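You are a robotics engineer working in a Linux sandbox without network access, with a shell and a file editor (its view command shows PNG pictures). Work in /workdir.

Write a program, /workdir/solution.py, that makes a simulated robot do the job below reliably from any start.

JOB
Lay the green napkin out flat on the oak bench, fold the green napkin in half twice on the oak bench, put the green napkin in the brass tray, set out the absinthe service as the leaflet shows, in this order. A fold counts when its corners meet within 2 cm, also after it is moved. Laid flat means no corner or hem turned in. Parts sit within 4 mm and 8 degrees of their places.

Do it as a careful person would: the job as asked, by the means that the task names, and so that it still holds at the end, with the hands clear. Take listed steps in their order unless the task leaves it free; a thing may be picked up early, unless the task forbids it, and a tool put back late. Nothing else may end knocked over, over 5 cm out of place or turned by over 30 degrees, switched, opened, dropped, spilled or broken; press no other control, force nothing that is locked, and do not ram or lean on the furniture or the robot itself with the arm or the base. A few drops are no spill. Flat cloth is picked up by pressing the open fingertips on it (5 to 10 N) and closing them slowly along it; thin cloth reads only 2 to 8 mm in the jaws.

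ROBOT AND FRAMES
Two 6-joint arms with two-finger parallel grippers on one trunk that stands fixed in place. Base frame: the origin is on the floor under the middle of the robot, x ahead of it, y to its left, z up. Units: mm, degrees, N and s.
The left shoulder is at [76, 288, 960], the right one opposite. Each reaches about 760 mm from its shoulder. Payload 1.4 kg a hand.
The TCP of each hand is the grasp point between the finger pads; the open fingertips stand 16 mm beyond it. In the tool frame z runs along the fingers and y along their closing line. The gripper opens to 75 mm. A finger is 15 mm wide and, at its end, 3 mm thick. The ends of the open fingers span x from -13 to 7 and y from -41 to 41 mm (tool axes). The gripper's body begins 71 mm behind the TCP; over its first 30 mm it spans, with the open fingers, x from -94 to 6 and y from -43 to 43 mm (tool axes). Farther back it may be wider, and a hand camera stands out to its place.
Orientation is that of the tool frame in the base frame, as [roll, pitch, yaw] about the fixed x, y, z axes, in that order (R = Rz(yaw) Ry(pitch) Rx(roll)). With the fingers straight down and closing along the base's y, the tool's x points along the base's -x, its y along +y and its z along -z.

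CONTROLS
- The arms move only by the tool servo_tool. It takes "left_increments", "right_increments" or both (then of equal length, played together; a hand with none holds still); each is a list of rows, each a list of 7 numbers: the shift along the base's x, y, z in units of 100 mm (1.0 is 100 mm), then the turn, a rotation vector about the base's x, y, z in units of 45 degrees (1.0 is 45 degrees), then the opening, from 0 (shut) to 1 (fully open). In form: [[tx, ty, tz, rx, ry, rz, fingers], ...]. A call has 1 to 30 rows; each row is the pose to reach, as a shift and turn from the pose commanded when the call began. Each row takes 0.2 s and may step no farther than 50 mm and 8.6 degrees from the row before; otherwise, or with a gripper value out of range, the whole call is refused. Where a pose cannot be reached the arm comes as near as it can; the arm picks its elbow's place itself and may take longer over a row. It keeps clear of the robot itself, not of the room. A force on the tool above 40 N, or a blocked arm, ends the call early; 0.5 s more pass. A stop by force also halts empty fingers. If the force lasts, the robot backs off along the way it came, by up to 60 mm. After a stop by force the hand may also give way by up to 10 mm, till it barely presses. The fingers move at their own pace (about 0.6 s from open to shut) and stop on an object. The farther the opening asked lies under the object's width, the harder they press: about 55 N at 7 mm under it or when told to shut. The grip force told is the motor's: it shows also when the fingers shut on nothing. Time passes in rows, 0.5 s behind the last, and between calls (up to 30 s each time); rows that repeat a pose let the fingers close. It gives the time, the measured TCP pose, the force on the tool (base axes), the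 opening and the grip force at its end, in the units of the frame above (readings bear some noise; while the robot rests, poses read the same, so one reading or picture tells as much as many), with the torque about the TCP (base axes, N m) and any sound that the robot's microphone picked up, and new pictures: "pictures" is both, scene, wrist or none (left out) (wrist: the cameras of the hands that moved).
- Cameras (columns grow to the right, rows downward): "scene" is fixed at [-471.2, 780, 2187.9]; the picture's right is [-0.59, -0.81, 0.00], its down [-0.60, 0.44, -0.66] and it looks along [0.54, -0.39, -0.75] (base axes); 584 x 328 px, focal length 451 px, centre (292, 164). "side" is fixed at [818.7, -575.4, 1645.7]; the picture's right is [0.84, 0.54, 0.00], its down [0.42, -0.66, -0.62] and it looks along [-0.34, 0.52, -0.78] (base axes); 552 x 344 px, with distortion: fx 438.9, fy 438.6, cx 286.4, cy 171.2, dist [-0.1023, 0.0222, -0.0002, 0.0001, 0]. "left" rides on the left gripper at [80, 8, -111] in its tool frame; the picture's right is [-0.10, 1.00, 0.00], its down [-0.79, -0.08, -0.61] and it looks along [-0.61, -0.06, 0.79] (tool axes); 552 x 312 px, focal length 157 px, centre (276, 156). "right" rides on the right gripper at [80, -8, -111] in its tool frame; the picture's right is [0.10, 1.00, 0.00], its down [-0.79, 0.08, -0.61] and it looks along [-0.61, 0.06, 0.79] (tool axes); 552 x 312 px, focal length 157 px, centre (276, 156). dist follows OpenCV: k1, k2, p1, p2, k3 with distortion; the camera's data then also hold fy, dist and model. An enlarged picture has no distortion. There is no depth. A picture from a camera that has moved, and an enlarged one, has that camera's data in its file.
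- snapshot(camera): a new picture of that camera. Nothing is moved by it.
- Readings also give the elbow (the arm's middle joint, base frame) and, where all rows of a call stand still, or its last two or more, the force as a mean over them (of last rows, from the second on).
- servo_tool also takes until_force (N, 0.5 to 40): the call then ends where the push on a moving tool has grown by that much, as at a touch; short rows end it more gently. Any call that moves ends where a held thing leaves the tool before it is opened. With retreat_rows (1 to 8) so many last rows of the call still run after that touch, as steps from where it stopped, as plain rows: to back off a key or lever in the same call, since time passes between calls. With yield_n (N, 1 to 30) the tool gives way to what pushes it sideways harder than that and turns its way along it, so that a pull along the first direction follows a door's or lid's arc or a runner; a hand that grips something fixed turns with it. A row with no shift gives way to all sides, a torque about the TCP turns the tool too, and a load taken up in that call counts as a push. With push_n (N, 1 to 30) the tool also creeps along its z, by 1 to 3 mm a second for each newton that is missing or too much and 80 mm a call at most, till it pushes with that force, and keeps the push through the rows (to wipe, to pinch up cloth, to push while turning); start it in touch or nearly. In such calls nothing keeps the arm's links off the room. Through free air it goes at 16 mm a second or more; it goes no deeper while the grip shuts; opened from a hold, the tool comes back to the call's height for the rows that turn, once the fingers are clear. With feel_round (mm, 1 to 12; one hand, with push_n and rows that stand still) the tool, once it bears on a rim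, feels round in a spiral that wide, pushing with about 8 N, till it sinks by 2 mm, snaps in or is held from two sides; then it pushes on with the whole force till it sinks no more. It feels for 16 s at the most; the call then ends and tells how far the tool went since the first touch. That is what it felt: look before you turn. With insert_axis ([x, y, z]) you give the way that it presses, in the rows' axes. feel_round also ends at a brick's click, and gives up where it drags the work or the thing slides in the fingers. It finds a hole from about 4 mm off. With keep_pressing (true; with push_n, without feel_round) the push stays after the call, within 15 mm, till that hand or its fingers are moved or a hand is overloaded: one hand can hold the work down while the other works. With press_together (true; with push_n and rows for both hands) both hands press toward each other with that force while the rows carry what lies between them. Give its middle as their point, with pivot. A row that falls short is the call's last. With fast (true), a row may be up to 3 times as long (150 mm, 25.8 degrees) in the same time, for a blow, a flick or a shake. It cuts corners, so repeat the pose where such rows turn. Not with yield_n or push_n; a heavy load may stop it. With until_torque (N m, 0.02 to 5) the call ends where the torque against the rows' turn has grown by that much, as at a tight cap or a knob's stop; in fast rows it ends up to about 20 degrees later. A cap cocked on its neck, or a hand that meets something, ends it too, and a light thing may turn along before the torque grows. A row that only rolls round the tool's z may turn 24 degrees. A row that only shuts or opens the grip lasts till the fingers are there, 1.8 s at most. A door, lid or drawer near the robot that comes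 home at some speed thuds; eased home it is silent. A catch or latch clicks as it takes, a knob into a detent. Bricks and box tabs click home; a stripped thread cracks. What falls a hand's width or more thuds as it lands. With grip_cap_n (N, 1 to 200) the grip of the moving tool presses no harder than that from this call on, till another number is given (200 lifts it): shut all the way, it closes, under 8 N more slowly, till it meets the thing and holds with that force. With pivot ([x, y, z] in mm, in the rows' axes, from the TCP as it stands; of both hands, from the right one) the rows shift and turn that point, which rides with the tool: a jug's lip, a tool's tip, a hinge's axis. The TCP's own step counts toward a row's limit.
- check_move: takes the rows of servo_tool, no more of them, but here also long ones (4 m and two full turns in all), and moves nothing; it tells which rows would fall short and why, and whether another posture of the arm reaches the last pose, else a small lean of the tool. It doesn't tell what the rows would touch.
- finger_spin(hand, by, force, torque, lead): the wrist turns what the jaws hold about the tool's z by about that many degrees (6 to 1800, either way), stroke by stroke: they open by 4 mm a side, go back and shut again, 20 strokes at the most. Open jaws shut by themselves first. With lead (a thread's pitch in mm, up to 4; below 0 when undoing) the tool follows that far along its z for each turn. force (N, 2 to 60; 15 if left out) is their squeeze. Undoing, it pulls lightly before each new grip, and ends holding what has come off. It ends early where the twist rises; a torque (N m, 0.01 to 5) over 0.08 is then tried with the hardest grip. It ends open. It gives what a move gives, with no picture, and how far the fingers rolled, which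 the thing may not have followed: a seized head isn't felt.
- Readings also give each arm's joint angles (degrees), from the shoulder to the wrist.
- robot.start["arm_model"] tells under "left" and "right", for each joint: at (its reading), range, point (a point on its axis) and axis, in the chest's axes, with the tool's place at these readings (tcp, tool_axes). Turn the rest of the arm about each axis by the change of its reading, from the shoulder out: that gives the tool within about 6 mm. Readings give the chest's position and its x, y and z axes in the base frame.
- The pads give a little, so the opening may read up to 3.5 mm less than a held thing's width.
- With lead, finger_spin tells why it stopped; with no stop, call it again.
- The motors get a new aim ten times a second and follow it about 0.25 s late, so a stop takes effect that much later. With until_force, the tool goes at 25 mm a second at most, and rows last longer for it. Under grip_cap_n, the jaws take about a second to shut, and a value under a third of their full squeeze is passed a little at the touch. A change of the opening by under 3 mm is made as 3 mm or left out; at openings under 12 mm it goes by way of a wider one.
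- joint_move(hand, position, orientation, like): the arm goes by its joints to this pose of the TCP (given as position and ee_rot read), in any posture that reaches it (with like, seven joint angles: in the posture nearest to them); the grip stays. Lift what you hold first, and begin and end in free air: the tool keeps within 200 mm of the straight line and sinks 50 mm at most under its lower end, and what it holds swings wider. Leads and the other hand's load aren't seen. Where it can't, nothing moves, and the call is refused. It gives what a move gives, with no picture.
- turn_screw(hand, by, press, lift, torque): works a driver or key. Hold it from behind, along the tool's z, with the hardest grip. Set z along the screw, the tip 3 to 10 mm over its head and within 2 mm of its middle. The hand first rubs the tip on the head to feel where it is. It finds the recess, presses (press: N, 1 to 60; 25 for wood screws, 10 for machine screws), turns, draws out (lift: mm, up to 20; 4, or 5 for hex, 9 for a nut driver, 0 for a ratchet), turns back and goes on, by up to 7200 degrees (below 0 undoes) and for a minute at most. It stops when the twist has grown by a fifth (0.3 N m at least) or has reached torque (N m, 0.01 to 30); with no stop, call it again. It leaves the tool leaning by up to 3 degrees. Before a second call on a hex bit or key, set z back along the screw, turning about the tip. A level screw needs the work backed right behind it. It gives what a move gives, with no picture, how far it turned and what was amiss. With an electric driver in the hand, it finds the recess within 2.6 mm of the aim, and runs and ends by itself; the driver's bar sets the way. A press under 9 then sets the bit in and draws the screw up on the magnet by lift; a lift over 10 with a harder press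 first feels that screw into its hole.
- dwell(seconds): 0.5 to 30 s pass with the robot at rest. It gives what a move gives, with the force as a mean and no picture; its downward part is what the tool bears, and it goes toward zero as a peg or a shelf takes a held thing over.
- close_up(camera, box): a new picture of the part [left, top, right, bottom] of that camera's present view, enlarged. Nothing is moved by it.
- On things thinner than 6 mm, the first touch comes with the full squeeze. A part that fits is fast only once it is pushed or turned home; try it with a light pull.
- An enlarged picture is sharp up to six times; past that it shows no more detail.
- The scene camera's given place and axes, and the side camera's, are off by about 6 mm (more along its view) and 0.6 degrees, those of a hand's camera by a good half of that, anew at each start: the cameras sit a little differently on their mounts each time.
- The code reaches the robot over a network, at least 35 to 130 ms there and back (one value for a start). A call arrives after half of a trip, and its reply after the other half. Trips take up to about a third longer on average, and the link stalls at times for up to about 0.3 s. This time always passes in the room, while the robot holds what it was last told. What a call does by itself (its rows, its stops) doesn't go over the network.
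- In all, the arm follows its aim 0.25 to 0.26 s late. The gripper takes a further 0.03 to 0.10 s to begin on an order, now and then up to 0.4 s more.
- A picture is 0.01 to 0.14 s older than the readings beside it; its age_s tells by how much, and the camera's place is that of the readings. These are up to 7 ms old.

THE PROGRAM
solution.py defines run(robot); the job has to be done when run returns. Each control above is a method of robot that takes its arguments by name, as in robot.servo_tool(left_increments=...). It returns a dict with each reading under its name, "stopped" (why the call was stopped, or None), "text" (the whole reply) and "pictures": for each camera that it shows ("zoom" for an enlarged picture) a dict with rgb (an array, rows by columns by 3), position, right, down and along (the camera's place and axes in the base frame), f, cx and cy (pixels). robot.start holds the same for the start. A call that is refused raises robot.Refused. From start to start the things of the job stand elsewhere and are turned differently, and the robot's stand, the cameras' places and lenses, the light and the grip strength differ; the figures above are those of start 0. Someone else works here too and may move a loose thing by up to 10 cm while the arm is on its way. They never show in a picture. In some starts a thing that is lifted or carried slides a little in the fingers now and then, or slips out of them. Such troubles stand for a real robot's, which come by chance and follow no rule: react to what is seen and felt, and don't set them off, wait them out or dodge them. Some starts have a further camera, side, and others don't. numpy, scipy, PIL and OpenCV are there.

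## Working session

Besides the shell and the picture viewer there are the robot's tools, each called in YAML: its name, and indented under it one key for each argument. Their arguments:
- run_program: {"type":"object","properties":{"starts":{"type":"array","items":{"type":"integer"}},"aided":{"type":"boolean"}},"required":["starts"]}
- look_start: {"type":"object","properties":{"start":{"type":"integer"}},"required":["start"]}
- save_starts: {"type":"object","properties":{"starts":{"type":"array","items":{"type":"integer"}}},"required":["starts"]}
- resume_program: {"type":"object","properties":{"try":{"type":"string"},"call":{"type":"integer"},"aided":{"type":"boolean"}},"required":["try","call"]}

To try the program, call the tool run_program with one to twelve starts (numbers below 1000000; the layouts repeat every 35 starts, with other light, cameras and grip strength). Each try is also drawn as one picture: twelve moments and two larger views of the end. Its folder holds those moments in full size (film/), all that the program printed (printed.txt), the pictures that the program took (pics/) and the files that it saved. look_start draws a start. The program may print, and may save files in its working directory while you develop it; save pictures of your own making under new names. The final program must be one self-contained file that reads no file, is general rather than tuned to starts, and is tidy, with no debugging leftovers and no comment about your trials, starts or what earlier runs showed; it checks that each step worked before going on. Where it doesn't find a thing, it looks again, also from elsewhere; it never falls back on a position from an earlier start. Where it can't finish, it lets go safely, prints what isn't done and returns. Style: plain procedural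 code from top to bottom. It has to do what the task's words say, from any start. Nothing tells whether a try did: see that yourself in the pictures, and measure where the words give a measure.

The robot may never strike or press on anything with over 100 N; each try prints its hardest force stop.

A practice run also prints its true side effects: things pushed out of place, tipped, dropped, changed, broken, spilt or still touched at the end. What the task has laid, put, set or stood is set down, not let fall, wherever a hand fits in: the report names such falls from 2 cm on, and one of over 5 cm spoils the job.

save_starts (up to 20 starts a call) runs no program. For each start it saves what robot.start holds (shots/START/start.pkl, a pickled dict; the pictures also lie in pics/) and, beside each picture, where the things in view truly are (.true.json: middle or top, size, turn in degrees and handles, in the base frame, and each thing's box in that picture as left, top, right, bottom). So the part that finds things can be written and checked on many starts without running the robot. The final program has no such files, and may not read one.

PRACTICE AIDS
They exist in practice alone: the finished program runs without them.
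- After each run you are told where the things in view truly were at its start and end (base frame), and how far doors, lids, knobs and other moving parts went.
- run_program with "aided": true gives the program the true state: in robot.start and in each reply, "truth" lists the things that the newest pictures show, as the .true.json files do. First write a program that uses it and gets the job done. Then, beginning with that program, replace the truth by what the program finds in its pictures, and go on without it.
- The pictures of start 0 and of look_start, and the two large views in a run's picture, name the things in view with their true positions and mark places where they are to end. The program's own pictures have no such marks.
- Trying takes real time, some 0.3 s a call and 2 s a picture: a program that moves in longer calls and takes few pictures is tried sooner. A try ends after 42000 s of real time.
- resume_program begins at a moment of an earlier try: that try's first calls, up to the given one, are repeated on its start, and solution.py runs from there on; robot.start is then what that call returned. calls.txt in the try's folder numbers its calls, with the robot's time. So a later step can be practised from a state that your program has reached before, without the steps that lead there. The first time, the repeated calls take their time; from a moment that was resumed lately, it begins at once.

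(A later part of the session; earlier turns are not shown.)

resume_program:
  try: "102_start417"
  call: 306
  aided: true

```text
start 417: the program ran to its end; ended at 742 s after 28 calls; force stops 0; side effects: guest napkin is still touched; picture: runs/115_start417/film.png
truly, at the start (base frame, mm): green napkin middle [499.0, 104.0, 758.0], its own corners [[436.0, 115.0, 736.0], [488.0, -4.0, 736.0], [492.0, 109.0, 806.0], [510.0, 226.0, 736.0]], 18% lying open; oak bench top [587.0, 220.0, 735.0], turned -90.0 degrees; linen tray top [431.0, 451.0, 739.0], turned -68.0 degrees; walnut serving plank middle [525.0, -159.0, 766.0], turned -89.0 degrees; reservoir glass middle [398.0, -158.0, 789.0], turned -91.0 degrees; small carafe middle [269.0, -159.0, 800.0], turned 122.0 degrees; absinthe miniature middle [507.0, -366.0, 784.0], turned 49.0 degrees; dripper bowl middle [249.0, -367.0, 756.0], turned -31.0 degrees; absinthe sugar cube middle [479.0, -319.0, 752.0], turned 37.0 degrees; carafe stopper middle [448.0, -256.0, 759.0], turned -132.0 degrees; stirrer middle [350.0, -364.0, 803.0], turned -91.0 degrees; absinthe board middle [382.0, -252.0, 753.0], turned -91.0 degrees; brass tray middle [431.0, 451.0, 746.0], turned -68.0 degrees
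truly, at the end (base frame, mm): green napkin middle [439.0, 205.0, 740.0], its own corners [[271.0, 394.0, 736.0], [270.0, 19.0, 736.0], [608.0, 17.0, 736.0], [607.0, 394.0, 736.0]], 89% lying open; oak bench top [587.0, 220.0, 735.0], turned -90.0 degrees; linen tray top [340.0, 559.0, 739.0], turned -78.0 degrees; walnut serving plank middle [525.0, -159.0, 766.0], turned -89.0 degrees; reservoir glass middle [398.0, -158.0, 789.0], turned -91.0 degrees; small carafe middle [269.0, -159.0, 800.0], turned 122.0 degrees; absinthe miniature middle [507.0, -366.0, 784.0], turned 49.0 degrees; dripper bowl middle [249.0, -367.0, 756.0], turned -31.0 degrees; absinthe sugar cube middle [479.0, -319.0, 752.0], turned 37.0 degrees; carafe stopper middle [448.0, -256.0, 759.0], turned -132.0 degrees; stirrer middle [350.0, -364.0, 803.0], turned -91.0 degrees; brass tray middle [340.0, 559.0, 746.0], turned -78.0 degrees; absinthe board middle [382.0, -252.0, 753.0], turned -91.0 degrees; small wooden bin middle [721.0, -270.0, 772.0], turned -87.0 degrees; absinthe leaflet middle [881.0, 379.0, 868.0], turned -88.0 degrees; teal t-shirt middle [582.0, 786.0, 783.0], its own corners (two of the hem, then the upper outer ends) [[571.0, 692.0, 742.0], [565.0, 800.0, 741.0], [693.0, 681.0, 751.0], [510.0, 729.0, 740.0]], the middle of its top edge [636.0, 888.0, 743.0], 12% lying open
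set ['-8/380', '-11/380'] ruck ['-3/341', '-10/348'] grip ['-6/341', '-6/356'] tent ['-5/338', '-8/351']
```

resume_program:
  try: "102_start417"
  call: 306
  aided: true

```text
start 417: the program ran to its end; ended at 755 s after 34 calls; force stops 0; side effects: guest napkin is still touched; picture: runs/116_start417/film.png
truly, at the start (base frame, mm): green napkin middle [499.0, 104.0, 758.0], its own corners [[436.0, 115.0, 736.0], [488.0, -4.0, 736.0], [492.0, 109.0, 806.0], [510.0, 226.0, 736.0]], 18% lying open; oak bench top [587.0, 220.0, 735.0], turned -90.0 degrees; linen tray top [431.0, 451.0, 739.0], turned -68.0 degrees; walnut serving plank middle [525.0, -159.0, 766.0], turned -89.0 degrees; reservoir glass middle [398.0, -158.0, 789.0], turned -91.0 degrees; small carafe middle [269.0, -159.0, 800.0], turned 122.0 degrees; absinthe miniature middle [507.0, -366.0, 784.0], turned 49.0 degrees; dripper bowl middle [249.0, -367.0, 756.0], turned -31.0 degrees; absinthe sugar cube middle [479.0, -319.0, 752.0], turned 37.0 degrees; carafe stopper middle [448.0, -256.0, 759.0], turned -132.0 degrees; stirrer middle [350.0, -364.0, 803.0], turned -91.0 degrees; absinthe board middle [382.0, -252.0, 753.0], turned -91.0 degrees; brass tray middle [431.0, 451.0, 746.0], turned -68.0 degrees
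truly, at the end (base frame, mm): green napkin middle [444.0, 207.0, 740.0], its own corners [[283.0, 397.0, 736.0], [274.0, 23.0, 736.0], [609.0, 16.0, 736.0], [615.0, 392.0, 736.0]], 89% lying open; oak bench top [587.0, 220.0, 735.0], turned -90.0 degrees; linen tray top [340.0, 559.0, 739.0], turned -78.0 degrees; walnut serving plank middle [525.0, -159.0, 766.0], turned -89.0 degrees; reservoir glass middle [398.0, -158.0, 789.0], turned -91.0 degrees; small carafe middle [269.0, -159.0, 800.0], turned 122.0 degrees; absinthe miniature middle [507.0, -366.0, 784.0], turned 49.0 degrees; dripper bowl middle [249.0, -367.0, 756.0], turned -31.0 degrees; absinthe sugar cube middle [479.0, -319.0, 752.0], turned 37.0 degrees; carafe stopper middle [448.0, -256.0, 759.0], turned -132.0 degrees; stirrer middle [350.0, -364.0, 803.0], turned -91.0 degrees; brass tray middle [340.0, 559.0, 746.0], turned -78.0 degrees; absinthe board middle [382.0, -252.0, 753.0], turned -91.0 degrees; small wooden bin middle [721.0, -270.0, 772.0], turned -87.0 degrees; teal t-shirt middle [582.0, 786.0, 783.0], its own corners (two of the hem, then the upper outer ends) [[571.0, 692.0, 742.0], [565.0, 800.0, 741.0], [693.0, 681.0, 751.0], [510.0, 729.0, 740.0]], the middle of its top edge [636.0, 888.0, 743.0], 12% lying open; absinthe leaflet middle [881.0, 379.0, 868.0], turned -88.0 degrees
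set ['1/380', '13/381'] ruck ['14/343', '17/346'] grip ['24/336', '22/350'] tent ['24/334', '21/346']
```

resume_program:
  try: "102_start417"
  call: 306
  aided: true

```text
start 417: the program ran to its end; ended at 744 s after 28 calls; force stops 0; side effects: guest napkin is still touched; picture: runs/117_start417/film.png
truly, at the start (base frame, mm): green napkin middle [499.0, 104.0, 758.0], its own corners [[436.0, 115.0, 736.0], [488.0, -4.0, 736.0], [492.0, 109.0, 806.0], [510.0, 226.0, 736.0]], 18% lying open; oak bench top [587.0, 220.0, 735.0], turned -90.0 degrees; linen tray top [431.0, 451.0, 739.0], turned -68.0 degrees; walnut serving plank middle [525.0, -159.0, 766.0], turned -89.0 degrees; reservoir glass middle [398.0, -158.0, 789.0], turned -91.0 degrees; small carafe middle [269.0, -159.0, 800.0], turned 122.0 degrees; absinthe miniature middle [507.0, -366.0, 784.0], turned 49.0 degrees; dripper bowl middle [249.0, -367.0, 756.0], turned -31.0 degrees; absinthe sugar cube middle [479.0, -319.0, 752.0], turned 37.0 degrees; carafe stopper middle [448.0, -256.0, 759.0], turned -132.0 degrees; stirrer middle [350.0, -364.0, 803.0], turned -91.0 degrees; absinthe board middle [382.0, -252.0, 753.0], turned -91.0 degrees; brass tray middle [431.0, 451.0, 746.0], turned -68.0 degrees
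truly, at the end (base frame, mm): green napkin middle [438.0, 200.0, 740.0], its own corners [[274.0, 389.0, 736.0], [274.0, 15.0, 736.0], [594.0, 8.0, 736.0], [609.0, 384.0, 736.0]], 88% lying open; oak bench top [587.0, 220.0, 735.0], turned -90.0 degrees; linen tray top [340.0, 559.0, 739.0], turned -78.0 degrees; walnut serving plank middle [525.0, -159.0, 766.0], turned -89.0 degrees; reservoir glass middle [398.0, -158.0, 789.0], turned -91.0 degrees; small carafe middle [269.0, -159.0, 800.0], turned 122.0 degrees; absinthe miniature middle [507.0, -366.0, 784.0], turned 49.0 degrees; dripper bowl middle [249.0, -367.0, 756.0], turned -31.0 degrees; absinthe sugar cube middle [479.0, -319.0, 752.0], turned 37.0 degrees; carafe stopper middle [448.0, -256.0, 759.0], turned -132.0 degrees; stirrer middle [350.0, -364.0, 803.0], turned -91.0 degrees; brass tray middle [340.0, 559.0, 746.0], turned -78.0 degrees; absinthe board middle [382.0, -252.0, 753.0], turned -91.0 degrees; small wooden bin middle [721.0, -270.0, 772.0], turned -87.0 degrees; absinthe leaflet middle [881.0, 379.0, 868.0], turned -88.0 degrees; teal t-shirt middle [582.0, 786.0, 783.0], its own corners (two of the hem, then the upper outer ends) [[571.0, 692.0, 742.0], [565.0, 800.0, 741.0], [693.0, 681.0, 751.0], [510.0, 729.0, 740.0]], the middle of its top edge [636.0, 888.0, 743.0], 12% lying open
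set ['-14/380', '-15/381'] ruck ['-8/342', '-15/345'] grip ['-7/348', '-22/335'] tent ['-5/339', '-19/333']
```

```bash
cd /workdir/dev; cat src/35_fold*
```

```text
# ---------------------------------------------------------------- folding

def crease_ends(corners, inside):
    """The spots for both hands, a little inside the middles of the napkin's left and right hems."""
    middles = (corners + np.roll(corners, 1, 0)) / 2
    first = np.argmax(middles[:, 1])
    way = unit(middles[first] - middles[first - 2])
    return {"left": middles[first] - inside * way, "right": middles[first - 2] + inside * way}


def hem_distances(hand, spot, across):
    """How far this hand's camera shows the far hem, the near hem and its own side's hem to be from a spot at the crease's end."""
    view, inward, asides = look(hand), -SIDE[hand] * across, np.arange(40, 130, 4)
    ends = [edge_distance(view, spot, way * np.cross(across, Z), -way * SIDE[hand] * asides, 100, 240) for way in (1, -1)]
    log('   hems', hand, np.round(ends, 1))  #dev
    return *ends, edge_distance(view, spot, -inward, np.r_[-asides, asides], -25, 50)


def off_middle(hand, across):
    """How far ahead of the fingertips the middle between the far hem and the near hem lies."""
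    far, near, _ = hem_distances(hand, fingertips(hand), across)
    return np.nan_to_num(far - near) / 2


def take_crease(corners):
    """Pinches the flat napkin at both ends of its middle line. Tells whether both halves hang evenly from the hands; if not, they let go again.

    A half that hangs longer has slipped under its finger, which is therefore set lower from then on.
    """
    inside = 16
    spots = crease_ends(corners, inside)
    across = unit(spots["left"] - spots["right"])
    ahead = np.cross(across, Z)
    axes = {hand: min((turn(ARM[hand]["cant"] * across) @ pointing(heading(across), lean) for lean in range(-30, 31, 6)),
                      key=lambda axes: strain(hand, at_height(spot + 8 * SIDE[hand] * across, BENCH + 12), axes, alone=True) + 100 * (1 + axes[2, 2]))
            for hand, spot in spots.items()}
    travel({hand: (at_height(spots[hand], BENCH + 85), axes[hand]) for hand in SIDE}, grip=50)
    t0 = nap('before')  #dev
    for hand, side in SIDE.items():
        far, near, edge = hem_distances(hand, spots[hand], across)
        if np.isnan(far + near + edge):
            return None
        spots[hand] = spots[hand] + (far - near) / 2 * ahead + (edge - inside) * side * across
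    astray = list(SIDE)
    for last in (False, False, True):
        set_down({hand: (touching(spots[hand], axes[hand], 50), axes[hand]) for hand in astray}, 4, 2.5)
        errors = {hand: off_middle(hand, across) for hand in astray}
        say('set', [int(2 * e) for e in errors.values()], end=' ')  #dev
        astray = [hand for hand, error in errors.items() if abs(error) > 2.7]
        if last or not astray:
            break
        spots.update({hand: fingertips(hand) + errors[hand] * ahead for hand in astray})
        ease_off(astray, 12)
    work_fingers({hand: 0 * Z for hand in SIDE}, 15)
    grip_ruck(SIDE)
    log('   moved', ((nap('pinched') - t0) @ ahead).round(), [ARM[h]['opening'] for h in SIDE])  #dev
    raise_by(SIDE, 15, free=False)
    errors = {hand: off_middle(hand, across) for hand in SIDE}
    say('tent', [int(2 * e) for e in errors.values()], end=' '); mark('pinched')  #dev
    uneven = [hand for hand in SIDE if abs(errors[hand]) > 6]
    if all(map(holds, SIDE)) and not uneven:
        return True
    for hand in uneven:
        ARM[hand]["cant"] += 1.2 * np.sign(errors[hand])
    raise_by(SIDE, -20, 10, free=False)
    open_on_bench({hand: 0 * Z for hand in SIDE}, 70)
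    return False


def trailing(crease, tilt):
    """Tool axes that close across a crease of this heading, their tips tilted towards its right."""
    return turn(-tilt * along(crease)) @ pointing(crease)


def lay_over():
    """The first fold: lifts the napkin by its middle line and lays both halves down together, their hems to the far side.

    The hems meet the bench at a very shallow slope, so that even curled corners are swept out.
    """
    half = span() / 2
    lifted = {hand: (at_height(ARM[hand]["aim"][0], BENCH + 212), ARM[hand]["aim"][1]) for hand in SIDE}
    steps = (635, 192, 10), (630, 178, 10), (470, 149, 10), (400, 90, 20), (338, 20, 30), (323, 12, 30)
    stops = [lifted] + [{hand: (np.array([x, JOB["lane"] + 15 + side * half, BENCH + 16 + height]), trailing(90, tilt)) for hand, side in SIDE.items()}
                        for x, height, tilt in steps]
    carry(stops[:2], 20); stops = stops[2:]; t = nap('hung'); log('   hang', 167, [(fingertips(h)[2] - t[length(t - fingertips(h)) < 250, 2]).round() for h in SIDE])  #dev
    carry(stops, 20)


def leave_crease(hand):
    shift({hand: 6 * Z}, grip=46, free=False)
    shift({hand: 35 * Z - 40 * X}, 12, free=False)
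    raise_by([hand], 80)


def mismatch(middle):
    """By what angle round the middle the upper corners are short of the lower ones, and how much farther out they are; None if they can't be told apart."""
    shape = outline(inspect("right", square_round(middle + (190, -160, 0), 100), 2, 20, 290))
    if shape is None:
        return None
    upper, lower = (at_height(farthest(shape[0], way) - middle, 0) for way in (-12, -74))
    say('mis', round(heading(upper) - heading(lower), 1), round(length(upper) - length(lower)), end='; '); log('   tips', (upper + middle)[:2], (lower + middle)[:2]); show('left', 'roll'); nap('rolling')  #dev
    return (heading(upper) - heading(lower), length(upper) - length(lower)) if 12 < length(upper - lower) < 130 else None


def roll_over():
    """The second fold: the left hand swings its end of the crease low round the middle, till the corners that trail after it meet the others.

    Tells whether the hand kept its hold.
    """
    start, end = ARM["left"]["aim"][0], ARM["right"]["aim"][0]
    middle = (start + end) / 2 - 2 * X
    first, angle, radius = heading(start - middle), 165, length(end - middle) + 8

    def stop(angle, height, radius):
        return {"left": (middle + np.sqrt(radius ** 2 - height ** 2) * along(first - angle) + height * Z, trailing(90 - angle, np.interp(angle, [0, 45], [30, -35])))}

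    stops = [stop(now, np.interp(now, [0, 25, 135, angle], [0, 40, 40, 16]), np.interp(now, [0, angle], [length(start - middle), radius]))
             for now in np.linspace(0, angle, 17)[1:]]
    carry(stops[:6], 15)
    leave_crease("right")
    stand_back("right")
    carry(stops[6:], 15)
    mark('rolling')  #dev
    short = 183 - angle
    for left, height in ((8, 12), (0, 6)):
        short, out = mismatch(middle) or (short, 0)
        change = np.clip(-1.2 * out, -18, 18) * (abs(out) > 3)
        carry([stop(angle + share * (short - left), height + up, radius + share ** 0.3 * change) for share, up in ((0.5, 8 + abs(change)), (1, 0))], 8)
        angle, radius, short = angle + short - left, radius + change, left
    held = holds("left")
    stand_back("right")
    show('left', 'rolled'); mark('rolled')  #dev
    leave_crease("left")
    return held


def is_quarter(shape):
    """Tells whether this outline is that of the napkin folded twice with its corners together."""
    corners = bounding_corners(shape)
    sides, short = length(corners - np.roll(corners, 1, 0))[:2], cdist(corners, shape[0]).min(1)
    log('   quarter?', sides.round(), short.round(), round(area(shape[0]) / sides.prod(), 3)); say('box', sides.astype(int), int(short.max()), end='; ')  #dev
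    return sides.min() > NAPKIN / 2 - 9 and sides.max() < NAPKIN / 2 + 18 and short.max() < 18


def fold_twice(shape):
    """Folds the flat napkin in half twice. Returns its outline then."""
    if take_crease(four_corners(shape)):
        lay_over()
        t = spy('strip'); say('strip', length(t - np.roll(t, 1, 0)).astype(int), end='; '); mark('strip')  #dev
        if all(map(holds, SIDE)) and roll_over():
            say('fold', spread(spy('quarter', (400, JOB['lane'] - 60, 750), 180)), end='; '); mark('quarter')  #dev
            return find_napkin(np.array([402, JOB["lane"] - 78, BENCH]), 130)
        set_fingers(list(SIDE), 60)
        raise_by(SIDE, 60)
    return find_napkin(np.array([420, JOB["lane"], BENCH]), 220)


def fold_napkin(heap):
    """Lays the napkin, which lies round there, out flat and folds it, anew if its corners do not meet. Returns its outline."""
    shape, first = find_napkin(heap, 160), None
    for _ in range(4):
        if _ and area(shape[0]) < 0.56 * NAPKIN ** 2 and not JOB.get('refold'): return shape  #dev
        shape = spread_napkin(shape, first)
        JOB['shape'] = shape; mark('flat'); say('FLAT', end='; ')  #dev
        shape = fold_twice(shape)
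        if is_quarter(shape):
            return shape
        first = napkin_ends(shape)[1] if area(shape[0]) < 0.56 * NAPKIN ** 2 else None
    raise Unfinished("the napkin's corners do not meet")


# ---------------------------------------------------------------- the tray

def see_tray(near):
    """The tray's middle and heading, seen by the left hand from over this place, or from elsewhere."""
    for middle, half in ((near, 190), (near, 280), (np.array([400, 420, BENCH]), 330)):
        middle, yaw, score = find_tray(inspect("left", square_round(middle, half), 2, 18, 2.1 * half))
        log('   tray', middle.round(), yaw, round(score, 2))  #dev
        if score > 0.3:
            return middle, yaw
    raise Unfinished("the tray is not to be seen")


def rim_posts(middle, yaw):
    edge = np.linspace(-1, 1, 8)
    return [(*(middle + 120 * (i * along(yaw) + j * along(yaw + 90)))[:2], 8, TRAY_RIM) for i in edge for j in edge if max(abs(i), abs(j)) == 1]


def slide_tray(goal):
    """Draws the tray along the bench to the goal, with the shut fingers hooked behind its wall."""
    for margin in (20, 20, 25, 30, 40, None):
        middle, yaw = JOB["tray"]
        way = (goal - middle) * [1, 1, 0]
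        if length(way) < (margin or 45):
            return
        if not margin:
            raise Unfinished("the tray does not slide")
        normal = along(yaw + 90 * round((heading(way) - yaw) / 90))
        wall = at_height(middle, 765) + 113 * normal + np.cross(Z, normal) * np.clip(113 * np.cross(normal, way)[2] / (normal @ way), -90, 90)
        axes = min((pointing(heading(normal) + spin, lean) for spin in (90, -90) for lean in (0, -12, 12, -24, 24)),
                   key=lambda axes: sum(strain("left", spot, axes) for spot in (wall, wall + way)) + 100 * (1 + axes[2, 2]))
        travel({"left": (wall - 13 * normal + 90 * Z, axes)}, grip=0)
        raise_by(["left"], -90, 20)
        move("left", wall + way + 9 * unit(way), step=12, free=False)
        show('left', 'slid')  #dev
        shift({"left": 8 * Z - 12 * unit(way)}, 10, free=False)
        raise_by(["left"], 90)
        JOB["tray"] = see_tray(goal)


def parking_place(middle, yaw):
    """Where the tray is out of the lane and clear of the other things."""
    y = max(middle[1], JOB["lane"] + 228 + 120 * abs(along(yaw)).sum())
    posts = np.array(JOB["posts"])
    for x in np.arange(max(middle[0], JOB["front"] + 170), max(JOB["front"] + 110, 320), -10):
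        if (cdist(np.array(rim_posts(np.array([x, y, 0]), yaw))[:, :2], posts[:, :2]) - posts[:, 2]).min() > 15:
            break
    return np.array([x, y, TRAY_RIM])


def take_closed_corner(tip, inward):
    """Pins the folded napkin inside its closed corner with one finger and sweeps the corner up against it with the other."""
    width = 44
    spot = tip + (30 - width / 2) * along(inward)
    axes = turn(4 * along(inward - 90)) @ stances({"left": (spot, [inward], JOB["tray"][0], -20)})[0]["left"]
    pose = touching(spot, axes, 0) + 2 * Z, axes
    travel({"left": (pose[0] + 80 * Z, axes)}, grip=width)
    set_down({"left": pose}, 4, 3)
    work_fingers({"left": (width - 15) / 2 * along(inward)}, 15)
    grip_ruck(["left"])
    return holds("left")


def trailed(path, bearing):
    """The headings that the towed napkin's diagonal takes at the points of this path."""
    bearings = []
    for step in np.diff(path, axis=0):
        bearing += np.degrees(np.sin(np.radians(heading(step) - bearing)) * length(step) / 125)
        bearings.append(bearing)
    return np.array(bearings)


def tow(bearing, middle, yaw):
    """Draws the folded napkin, low and by the corner that the left hand holds, over the rim and square into the tray."""
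    place, axes = ARM["left"]["aim"]
    arrival = 105 + wrap(yaw + 45 - 105, 90)
    start, end = at_height(place, 0), at_height(middle, 0) + 103 * along(arrival)
    shares = np.linspace(0, 1, 25)[:, None]
    paths = [(1 - shares) ** 2 * start + 2 * shares * (1 - shares) * (end - 0.5 * length(end - start) * along(arrival + lead)) + shares ** 2 * end
             for lead in range(-60, 61, 2)]
    path = min(paths, key=lambda path: abs(trailed(path, bearing)[-1] - arrival))
    heights = np.interp(np.arange(1, 25), [0, 3, 20, 24], [16, 45, 45, 18])
    log('   tow', arrival, trailed(path, bearing)[::4].round(), path[::4, :2].round().tolist())  #dev
    carry([{"left": (at_height(point, BENCH + 16 + height), turn((now - bearing) * Z) @ axes)}
           for point, height, now in zip(path[1:], heights, trailed(path, bearing))][2::3], 14)
    return arrival


def tuck_in(corners, middle, yaw):
    """Presses the shut fingers on that corner of the folded napkin which lies farthest out of the tray, and draws it in."""
    sides = along(np.array([yaw, yaw + 90]))
    offsets = (corners - middle) @ sides.T
    offset = offsets[abs(offsets).max(1).argmax()]
    spot = next(spot for spot in np.linspace(offset, offsets.mean(0), 20)[4:] if abs(spot).max() < 95)
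    spot, way = at_height(middle, BENCH) + spot @ sides, (np.sign(offset) * NAPKIN / 4 - offset) @ sides
    axes = dragging("left", [spot, spot + way])[0]
    travel({"left": (touching(spot, axes, 0) + 70 * Z, axes)}, grip=0)
    raise_by(["left"], -58, 15, free=False)
    raise_by(["left"], -6, push=-3 * Z, free=False)
    shift({"left": 0.85 * way}, 7, free=False)
    ease_off(["left"], 70)


def put_in_tray(shape):
    """Takes the folded napkin into the tray and sees that it lies inside it."""
    bearing = 135
    stand_back("right")
    for _ in range(5):
        JOB["tray"] = middle, yaw = see_tray(JOB["tray"][0])
        corners = four_corners(shape)
        near, reach = corners.mean(0), abs((shape[0] - middle) @ along(np.array([yaw, yaw + 90])).T).max()
        log('   in tray?', round(reach)); is_quarter(shape) if _ else None  #dev
        if reach < TRAY[0] / 2:
            return
        if length(near - middle) < 75:
            tuck_in(corners, middle, yaw)
        else:
            tip = corners[np.argmax(corners @ along(bearing))]
            bearing = heading(tip - near)
            if take_closed_corner(tip, bearing + 180):
                mark('took')  #dev
                bearing = tow(bearing, middle, yaw)
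            set_fingers("left", 40)
            shift({"left": 25 * Z + 10 * along(bearing)}, 12, free=False)
            raise_by(["left"], 90)
            near = fingertips("left") - 110 * along(bearing)
        say('tow', spread(spy('tray', middle, 180)), end='; '); mark('towed')  #dev
        shape = outline(inspect("left", square_round(near, 170), 2, 20, 380)) or find_napkin(np.array([400, JOB["lane"] + 100, BENCH]), 260)
    raise Unfinished("the napkin is not wholly in the tray")
```

```bash
cd /workdir/dev; wc src/*; sed -n 1,420p src/30_cloth*
```

```text
    65    200   1651 src/00_head.py
   309   2067  16029 src/10_arm.py
   169   1046   8059 src/15_plan.py
   266   1908  15007 src/20_cam.py
    73    480   3834 src/22_scene.py
   124    833   6765 src/25_see_cloth.py
   596   4416  32315 src/30_cloth.py
   301   2063  15346 src/35_fold.py
   239   1951  14336 src/40_see_parts.py
   153    935   7248 src/45_find_parts.py
   379   2773  20268 src/50_parts.py
    70    264   2524 src/60_run.py
  2744  18936 143382 total


# ---------------------------------------------------------------- handling cloth

def stances(plans):
    """Tool axes for each hand, with level fingertips, and their cost.

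    A plan is the place on the bench, the headings allowed for the closing line, the best one first,
    and a place that the hand is to get to later with the turn about the upright that it will have made there.
    """
    options = {hand: ([arm["aim"][1]], np.zeros(1), balls(hand, *arm["aim"])[None]) for hand, arm in ARM.items()}
    for hand, (place, lines, later, spin) in plans.items():
        choices = [(touching(place, axes, 0), axes, abs(lean) / 2 + abs(wrap(line - lines[0], 180)))
                   for line in lines for quarter in (90, -90) for lean in range(-36, 37, 6)
                   for axes in [pointing(line + quarter, lean)]]
        costs = np.array([cost + strain(hand, *pose, alone=True) + max(0, abs(yaw_of(hand, pose) + spin - heading(later - SHOULDER[hand])) - 105)
                          for *pose, cost in choices])
        best = np.argsort(costs)[:40]
        options[hand] = [choices[k][1] for k in best], costs[best], np.array([balls(hand, *choices[k][:2]) for k in best])
    (one, one_cost, a), (other, other_cost, b) = options.values()
    costs = one_cost[:, None] + other_cost + 3 * np.maximum(0, 32 - room_between(a[:, None], b))
    i, j = np.unravel_index(costs.argmin(), costs.shape)
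    return dict(zip(options, (one[i], other[j]))), costs[i, j]


def touching(place, axes, opening):
    """The tool's place at which its fingertips, their middle over `place`, meet the bench."""
    tips = np.array([[x, y, 16] for x in (-9, 5) for y in (-opening / 2, opening / 2)]) @ axes.T
    return at_height(place - tips[tips[:, 2] < tips[:, 2].min() + 4].mean(0) * [1, 1, 0], BENCH - tips[:, 2].min())


def set_down(poses, force, margin=6):
    """Lowers the fingertips from over these poses onto the bench, anew where they land aside, and presses them on it."""
    aims, astray = {hand: place for hand, (place, _) in poses.items()}, list(poses)
    for _ in range(3):
        glide({hand: (aims[hand] + 15 * Z, poses[hand][1]) for hand in astray}, free=False)
        raise_by(astray, -12, 5, free=False)
        misses = {hand: (tool(hand)[0] - poses[hand][0]) * [1, 1, 0] for hand in astray}
        astray = [hand for hand, miss in misses.items() if abs(miss @ poses[hand][1][:, 1]) > margin]
        if not astray:
            break
        for hand in astray:
            aims[hand] = aims[hand] - 0.7 * misses[hand]
    raise_by(poses, -3, push=-force * Z, free=False)


def work_fingers(ways, opening):
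    """Slowly opens or shuts the pressed fingers, while each hand goes its way along the bench. The last 13 mm go in one step."""
    goals = {hand: (ARM[hand]["aim"][0] + way, ARM[hand]["aim"][1]) for hand, way in ways.items()}
    for _ in range(3):
        count = 1 + int(max(abs(ARM[hand]["opening"] - opening) for hand in ways) / 5)
        paths = {hand: [joints(hand, *pose) for pose in line(ARM[hand]["aim"], goals[hand], 35, count)] for hand in ways}
        grips = {hand: np.linspace(ARM[hand]["grip"], opening, count + 1)[1:] for hand in ways}
        reply = send({hand: orders_for(hand, path) for hand, path in paths.items()},
                     {hand: np.where(grip < 13, 13 * (opening > 0), grip) for hand, grip in grips.items()})
        if not reply["stopped"]:
            break
    for hand in ways:
        ARM[hand]["aim"] = goals[hand]


def ease_off(hands, height):
    raise_by(hands, 2, push=0 * Z, free=False)
    raise_by(hands, height - 2, free=False)


def grip_ruck(hands):
    """Lifts the fingertips off the bench and grips the cloth between them, gently at first, then hard, and notes how thick it is."""
    ease_off(hands, 4)
    for cap in (6, 20, 200):
        for hand in hands:
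            ARM[hand]["thickness"] = ARM[hand]["opening"]
        set_fingers(list(hands), 0, grip_cap_n=cap)
    for hand in [hand for hand in hands if ARM[hand]["opening"] > 5 and JOB["reply"][hand + "_gripper_force"] < 35]:
        log('   snap', hand, ARM[hand]['opening'])  #dev
        set_fingers(hand, ARM[hand]["opening"] + 5)
        set_fingers(hand, 0)
    raise_by(hands, 8, free=False)


def pinch(grips, width=50, force=3.5):
    """Pinches up the cloth with one hand or both: the inner finger pins it and the outer one sweeps it up.

    A grip is the place between the open fingertips and the tool's axes.
    """
    poses = {hand: (touching(place, axes, width), axes) for hand, (place, axes) in grips.items()}
    travel({hand: raised(hand, pose, BENCH + 100) for hand, pose in poses.items()}, grip=width)
    for extra in (0, 3):
        set_down(poses, force + extra)
        work_fingers({hand: ARM[hand]["inner"] * axes[:, 1] * (width - 15) / 2 for hand, (_, axes) in poses.items()}, 15)
        jaws(poses, 'ruck')  #dev
        grip_ruck(poses)
        poses = {hand: pose for hand, pose in poses.items() if not holds(hand)}
        if not poses:
            break
        set_fingers(list(poses), width)
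    raise_by(grips, 20, free=False)
    return not poses


def fingertips(hand):
    place, axes = tool(hand)
    return place + axes @ [-2, 0, 16]


def span():
    return length(tool("left")[0] - tool("right")[0])


def holds(hand):
    return 0.5 < ARM[hand]["opening"] < 20 and JOB["reply"][hand + "_gripper_force"] > 6


def course(start, stops):
    """The hands' poses on the way through stops, each giving every hand a place and the axes wished for, and the highest cost on it."""
    wished, poses, worst = start, [start], 0
    for stop in stops:
        count = max(1 + int(max(length(stop[hand][0] - wished[hand][0]) / 80, length(turn_of(stop[hand][1] @ wished[hand][1].T)) / 30)) for hand in stop)
        for wishes in zip(*(line(wished[hand], stop[hand], 0, count) for hand in stop)):
            found, cost = easiest(dict(zip(stop, wishes)), poses[-1])
            poses, worst = poses + [found], max(worst, cost)
        wished = stop
    return poses, worst


def carry(stops, step=30):
    """Takes the hands together through stops, each giving every hand a place and the axes wished for."""
    poses, cost = course({hand: ARM[hand]["aim"] for hand in stops[0]}, stops)
    log('   carry cost', round(cost, 1)) if cost > 10 else None  #dev
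    paths = {hand: [] for hand in stops[0]}
    for start, end in zip(poses, poses[1:]):
        count = max(len(line(start[hand], end[hand], step)) for hand in paths)
        for hand in paths:
            paths[hand] += line(start[hand], end[hand], step, count)
    return follow(paths, free=False)


def note_hold(hand, axes, inward):
    """Keeps in mind which finger is on the side of the cloth's body, which lies towards this heading, and how far askew it stands."""
    ARM[hand]["inner"] = np.sign(axes[:, 1] @ along(inward))
    ARM[hand]["askew"] = wrap(heading(axes[:, 1]) - inward, 180)


def facing(hand, way):
    """Upright axes at which the body of the held cloth lies towards this heading, as far as the wrist turns."""
    return pointing(np.clip(yaw_of(hand) + wrap(way + ARM[hand]["askew"] - 90 * ARM[hand]["inner"] - yaw_of(hand)), -120, 120))


def pair(x, z, apart, way=90):
    """A stop for both hands side by side over the lane, the cloth's body turned so far from straight ahead towards the other hand."""
    return {hand: (np.array([x, JOB["lane"] + side * apart / 2, z]), facing(hand, -side * way)) for hand, side in SIDE.items()}


def stretch(x, z, apart, most=500):
    """Draws the hands apart till the cloth is taut between them. Returns its length there."""
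    for apart in np.arange(apart + 25, most + 25, 25):
        carry([pair(x, z, apart, 70)])
        if apart - span() > 10:
            break
    return span()


def inside(corner, least):
    """The first spot on a corner's bisector, at least so far from its tip, at which there is room for a finger."""
    spots, posts = corner["tip"] + np.outer(least + np.arange(0, 90, 5), along(corner["inward"])), np.array(JOB["posts"])
    free = (spots[:, 0] > max(JOB["front"] + 12, 222)) & ((cdist(spots[:, :2], posts[:, :2]) - posts[:, 2]).min(1) > 20)
    return spots[free.argmax()]


def corner_grips(corners, way, width=50):
    """Grips a little inside these corners, so that their tips are not creased, and their cost. `way` is as for `pair`, where the cloth will be laid."""
    lines = {hand: corner["inward"] + corner["askew"] for hand, corner in corners.items()}
    spots = {hand: inside(corner, width - 25) + width / 2 * along(lines[hand]) for hand, corner in corners.items()}
    axes, cost = stances({hand: (spots[hand], lines[hand] + np.array([0, -10, 10]), np.array([400, JOB["lane"] + 150 * SIDE[hand], 0]),
                                 wrap(-way * SIDE[hand] - corner["inward"])) for hand, corner in corners.items()})
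    return {hand: (spots[hand], axes[hand]) for hand in corners}, cost


def take_corners(corners, way=45, width=50):
    """Pinches the cloth at flat corners. Tells whether all are held."""
    grips, cost = corner_grips(corners, way, width)
    log('   take', round(cost), *[desc(h, at_height(p, 751), a) for h, (p, a) in grips.items()])  #dev
    for hand, corner in corners.items():
        note_hold(hand, grips[hand][1], corner["inward"])
    return cost < 150 and pinch(grips, width)


def open_on_bench(ways, width):
    """From just over the bench: strokes the pinched ridges out flat with the opening fingers, while each hand goes its way."""
    set_fingers(list(ways), 13)
    raise_by(ways, -7, 4, push=-2.5 * Z, free=False)
    work_fingers(ways, width)
    ease_off(ways, 90)


def let_go(places, width=70):
    """Sets the held cloth down at these places and lets go of it."""
    inward = {hand: heading(ARM[hand]["inner"] * ARM[hand]["aim"][1][:, 1]) for hand in places}
    poses = {}
    for hand, place in places.items():
        options = [pointing(inward[hand] - 90 * ARM[hand]["inner"] + spin, lean) for spin in (0, -15, 15, -30, 30) for lean in range(-36, 37, 6)]
        end = at_height(place, BENCH + 16) - width / 2 * along(inward[hand])
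        axes = min(options, key=lambda axes: strain(hand, end, axes) + length(turn_of(axes @ ARM[hand]["aim"][1].T)) / 2)
        poses[hand] = touching(place, axes, 0), axes
    glide({hand: (place + 22 * Z, axes) for hand, (place, axes) in poses.items()}, 20, free=False)
    raise_by(places, -15, 5, free=False)
    open_on_bench({hand: -ARM[hand]["inner"] * axes[:, 1] * width / 2 for hand, (_, axes) in poses.items()}, width)


def survey(middle, half):
    """Pictures that show each quarter of this square, or each half of a small one, from two sides."""
    views = []
    for hand, side in SIDE.items():
        stand_back(other_hand(hand))
        for ahead in (-1, 1) if half > 170 else (0,):
            views += inspect(hand, square_round(middle + np.array([ahead, side, 0]) * half / 2 * abs(ahead), half * (1 - 0.35 * abs(ahead))), 2, 25, 350)
    return views


# ---------------------------------------------------------------- spreading the napkin

DIAGONALS = (2, 0), (3, 1)


def find_napkin(middle, half):
    """The outline of the napkin in this square or beyond it. What has not been seen of it from two sides is looked at anew."""
    views = survey(middle, half)
    shape = outline(views)
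    if shape is None:
        views = survey(np.array([430, JOB["lane"], BENCH]), 280)
        shape = outline(views)
    for _ in range(3):
        unseen = shape[0][shape[1] == UNSEEN] if shape else []
        if len(unseen) < 12:
            break
        spot = unseen[(cdist(unseen, unseen) < 100).sum(1).argmax()]
        hand = "left" if spot[1] > JOB["lane"] - 60 else "right"
        log('   unseen', len(unseen), spot.round())  #dev
        stand_back(other_hand(hand))
        views += inspect(hand, square_round(spot, 130), 2, 25, 330)
        shape = outline(views)
    if shape is None:
        raise Unfinished("the napkin is not to be seen")
    return shape


def napkin_end(shape, corner):
    """The end of the nearly open napkin at a corner of its bounds. An end too blunt for a tip is a crease, with so much cloth missing beyond it."""
    points = shape[0]
    nearest, inward = length(points - corner).argmin(), heading(points.mean(0) - corner)
    deep, aside = along(np.array([inward, inward + 90])) @ points[length(points - points[nearest]) < 110].T
    hems = [fit_line(points[(nearest + way * np.arange(70, 170)) % len(points)]) for way in (1, -1)]
    tip = min(crossing(*hems), corner, key=lambda tip: length(points - tip).min())
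    missing = length(points - tip).min()
    if np.ptp(aside[deep < deep.min() + 12]) < 43 or missing < 8.5:
        return dict(corner_at(shape, points[nearest]), missing=0)
    crease = points[length(points - tip) < missing + 3].mean(0)
    inward += np.clip(wrap(heading(crease - tip) - inward), -25, 25) * (missing > 25)
    return dict(tip=crease - 5 * along(inward), inward=inward, fault=BLUNT, sharp=False, askew=0, missing=missing)


def napkin_ends(shape):
    """The four corners of the nearly open napkin: near right, far right, far left, near left."""
    corners = bounding_corners(shape)
    return [napkin_end(shape, corner) for corner in np.roll(corners, -np.argmin(corners @ [1, 1, 0]), 0)]


def dents(shape, tips):
    """For each hem between these corners: a spot just inside the deepest dent of its outline, the heading inward, and the dent's depth."""
    found = []
    for start, end in zip(tips, np.roll(tips, -1, 0)):
        inward = np.cross(Z, unit(end - start))
        hem = shape[0][length(shape[0] - (start + end) / 2) < NAPKIN / 3]
        depths = np.r_[(hem - start) @ inward, 0]
        found.append(dict(tip=np.r_[hem, [(start + end) / 2]][depths.argmax()] + 15 * inward, inward=heading(inward), fault=depths.max(), missing=0))
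    return found


def lies_flat(shape):
    """Tells whether this outline is that of the whole napkin, with no corner or hem turned in."""
    tips = four_corners(shape)
    short, sides = cdist(tips, shape[0]).min(1), length(tips - np.roll(tips, 1, 0))
    log('   flat?', round(area(shape[0]) / NAPKIN ** 2, 3), tips[:, :2].round().tolist(), short.round(), sides.round(), [round(c['fault']) for c in dents(shape, tips)])  #dev
    return (area(shape[0]) > 0.94 * NAPKIN ** 2 and short.max() < 11 and abs(sides - NAPKIN).max() < 14
            and max(dent["fault"] for dent in dents(shape, tips)) < 11 and not any(end["missing"] for end in napkin_ends(shape)))


def put_down():
    """Lays what the hands hold of the napkin down along the lane and lets go of it."""
    hands = [hand for hand in SIDE if holds(hand) and ARM[hand]["aim"][0][2] > 830]
    for hand in SIDE.keys() - hands:
        set_fingers(hand, 60)
        raise_by([hand], max(1, 880 - ARM[hand]["aim"][0][2]))
        stand_back(hand)
    if hands:
        stops = [pair(x, z, min(span(), 300) if len(hands) == 2 else 100) for x, z in ((330, 1000), (540, 790))]
        carry([{hand: stop[hand] for hand in hands} for stop in stops])
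        set_fingers(hands, 60)
        raise_by(hands, 70)


def lay_out(back):
    """Stretches the napkin between two neighbouring corners and lays it out, trailing to the far side (`back` 1) or the near one (-1).

    Its hem meets the bench at a shallow slope, so that it is swept out and not tucked under; so do the held corners, the other way.
    """
    carry([pair(400, 1000, 240, 70), pair(400, 1130, 240, 70)])
    apart = stretch(400, 1130, 230) - 6
    spy(f'taut {apart:.0f}', (400, JOB['lane'], 900), 330)  #dev
    if not all(map(holds, SIDE)):
        return put_down()
    start = np.clip(JOB["front"] + 455, 640, 655) if back > 0 else max(JOB["front"] + 20, 215)
    carry([pair(start - back * way, z, apart - narrow, 90 - back * spin) for way, z, narrow, spin in
           ((0, 1110, 0, 20), (15, 1075, 0, 20), (115, 1032, 0, 25), (310, 815, 0, 45), (262, 768, 50, 45), (320, 765, 0, 45))], 20)
    spy('swept', (420, JOB['lane'], 760), 290)  #dev
    let_go({hand: ARM[hand]["aim"][0] for hand in SIDE})


def trailing_corner(hand, middle, half, way, fits):
    """The corner of the napkin that this hand sees round there and whose tip fits, else its end that way; None if there is neither."""
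    views, corner = [], None
    for count in (3, 2):
        views += inspect(hand, square_round(middle, half), count)
        shape = outline(views)
        ends = [point for point in shape[0] if fits(point)] if shape else []
        if not ends:
            half += 70
            continue
        log('   corners', [(c['tip'][:2].round().tolist(), round(c['inward']), round(float(c['fault']), 1)) for c in flat_corners(shape)[:4]])  #dev
        corner = next((corner for corner in flat_corners(shape) if corner["fault"] < 7 and fits(corner["tip"])), corner_at(shape, farthest(np.array(ends), way)))
        if corner["fault"] < 6:
            break
        middle, half = corner["tip"] + 30 * along(corner["inward"]), 90
    return corner


def take_layer(hand, corner, way=45):
    """Pinches the napkin at a corner. Returns how many layers the hand got; of more than one it lets go again."""
    if not take_corners({hand: corner}, way):
        return 0
    if ARM[hand]["opening"] < 2.35 and not 2.45 < ARM[hand]["thickness"] < 5:
        return 1
    say('doubled', hand, end=' ')  #dev
    let_go({hand: ARM[hand]["aim"][0]})
    return 2


def beside(corner, side):
    """A place near a corner, to be pinched like one, that lies off the napkin's diagonal and so far in that only the top layer comes up."""
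    return dict(corner, tip=corner["tip"] + 58 * along(corner["inward"] + 45 * side) + 30 * along(corner["inward"]), askew=0)


def take_trailing(hand, corner):
    """Pinches one layer of the napkin at a corner, which is looked at anew if the hand comes up empty. Returns the number of layers and the corner."""
    layers = take_layer(hand, corner) if corner else 0
    if corner and not layers:
        tip = corner["tip"]
        corner = trailing_corner(hand, tip, 110, corner["inward"] + 180, lambda point: length(point - tip) < 110)
        layers = take_layer(hand, corner) if corner else 0
    return layers, corner


def take_heap(shape, side):
    """Takes the crumpled napkin into the left hand by its end towards the heading `side`, by its upper folds alone if that can be."""
    middle = shape[0].mean(0)
    end = shape[0][np.argmax((shape[0] - middle) @ along(side))]
    inward = heading(middle - end)
    place = end + 30 * along(inward)
    axes = stances({"left": (place, inward + np.array([0, 20, -20]), place, 0)})[0]["left"]
    note_hold("left", axes, inward)
    travel({"left": (touching(place, axes, 50) + 110 * Z, axes)}, grip=50)
    for farther, height in ((0, 15), (12, 12), (4, 7)):
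        move("left", *(touching(place + farther * along(inward), axes, 50) + up * Z for up in (55, height)), step=20, grip=50, free=False)
        set_fingers("left", 0, rows=2)
        log('   bite', ARM['left']['opening'], holds('left'))  #dev
        raise_by(["left"], 40)
        if holds("left"):
            return True
    return pinch({"left": (place + 15 * along(inward), axes)}, 60, 4)


def trail_out(foot, path):
    """Takes the left hand over the napkin's foot and on to the left, by a path of ways and heights. Returns the corner that trails, or None."""
    axes = facing("left", -90)
    stand_back("right")
    carry([{"left": (at_height(foot + way * Y, z), turn(-25 * X * (z < 950)) @ axes)} for way, z in path], 25)
    spy('dragged', (400, JOB['lane'] + 50, 780), 290); mark('dragged')  #dev
    if not holds("left"):
        return None
    return trailing_corner("right", foot + 70 * Y, 140, -90, lambda tip: tip[1] < min(fingertips("left")[1] - 190, 150))


def take_first_corner(shape, side, first):
    """Draws the napkin out with the left hand, till it ends in a corner that the right hand can take. Tells whether it did.

    The left hand takes it beside the corner `first` or another flat one, or else by its end towards the heading `side`.
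    A tight heap is first drawn out low, so that its undermost corner stays flat.
    """
    heap = area(shape[0]) < 0.21 * NAPKIN ** 2
    corners = [first] if first else [corner for corner in flat_corners(shape)[:3] if corner["fault"] < 5 and not heap]
    places = [place for way in (1, -1) for corner in corners for place in [beside(corner, way)] if corner_grips({"left": place}, 90)[1] < 60]
    stand_back("right")
    if not (any(take_layer("left", place, 90) == 1 for place in places[:2]) or take_heap(shape, side)):
        return False
    low = shape[0][shape[0][:, 1].argmin()] - 30 * X, ((150, 1000), (340, 890))
    high = np.array([380, min(JOB["lane"] - 140, 0), 0]), ((190, 1000), (140, 1220), (0, 1220), (15, 1165), (145, 1100), (350, 880))
    for trail in [low] * heap + [high, high]:
        corner = trail_out(*trail)
        if not holds("left"):
            return False
        if corner and (corner["fault"] < 7 or corner["sharp"]) and take_trailing("right", corner)[0] == 1:
            return True
    return take_trailing("right", corner)[0] == 1


def take_second_corner():
    """Stretches the napkin between the hands and lays it down, so that it ends in a corner next to the right hand's. Tells whether the left hand got that."""
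    carry([pair(380, 1080, 280)])
    apart = stretch(380, 1080, 280) - 15
    nap(f'taut {apart:.0f}')  #dev
```

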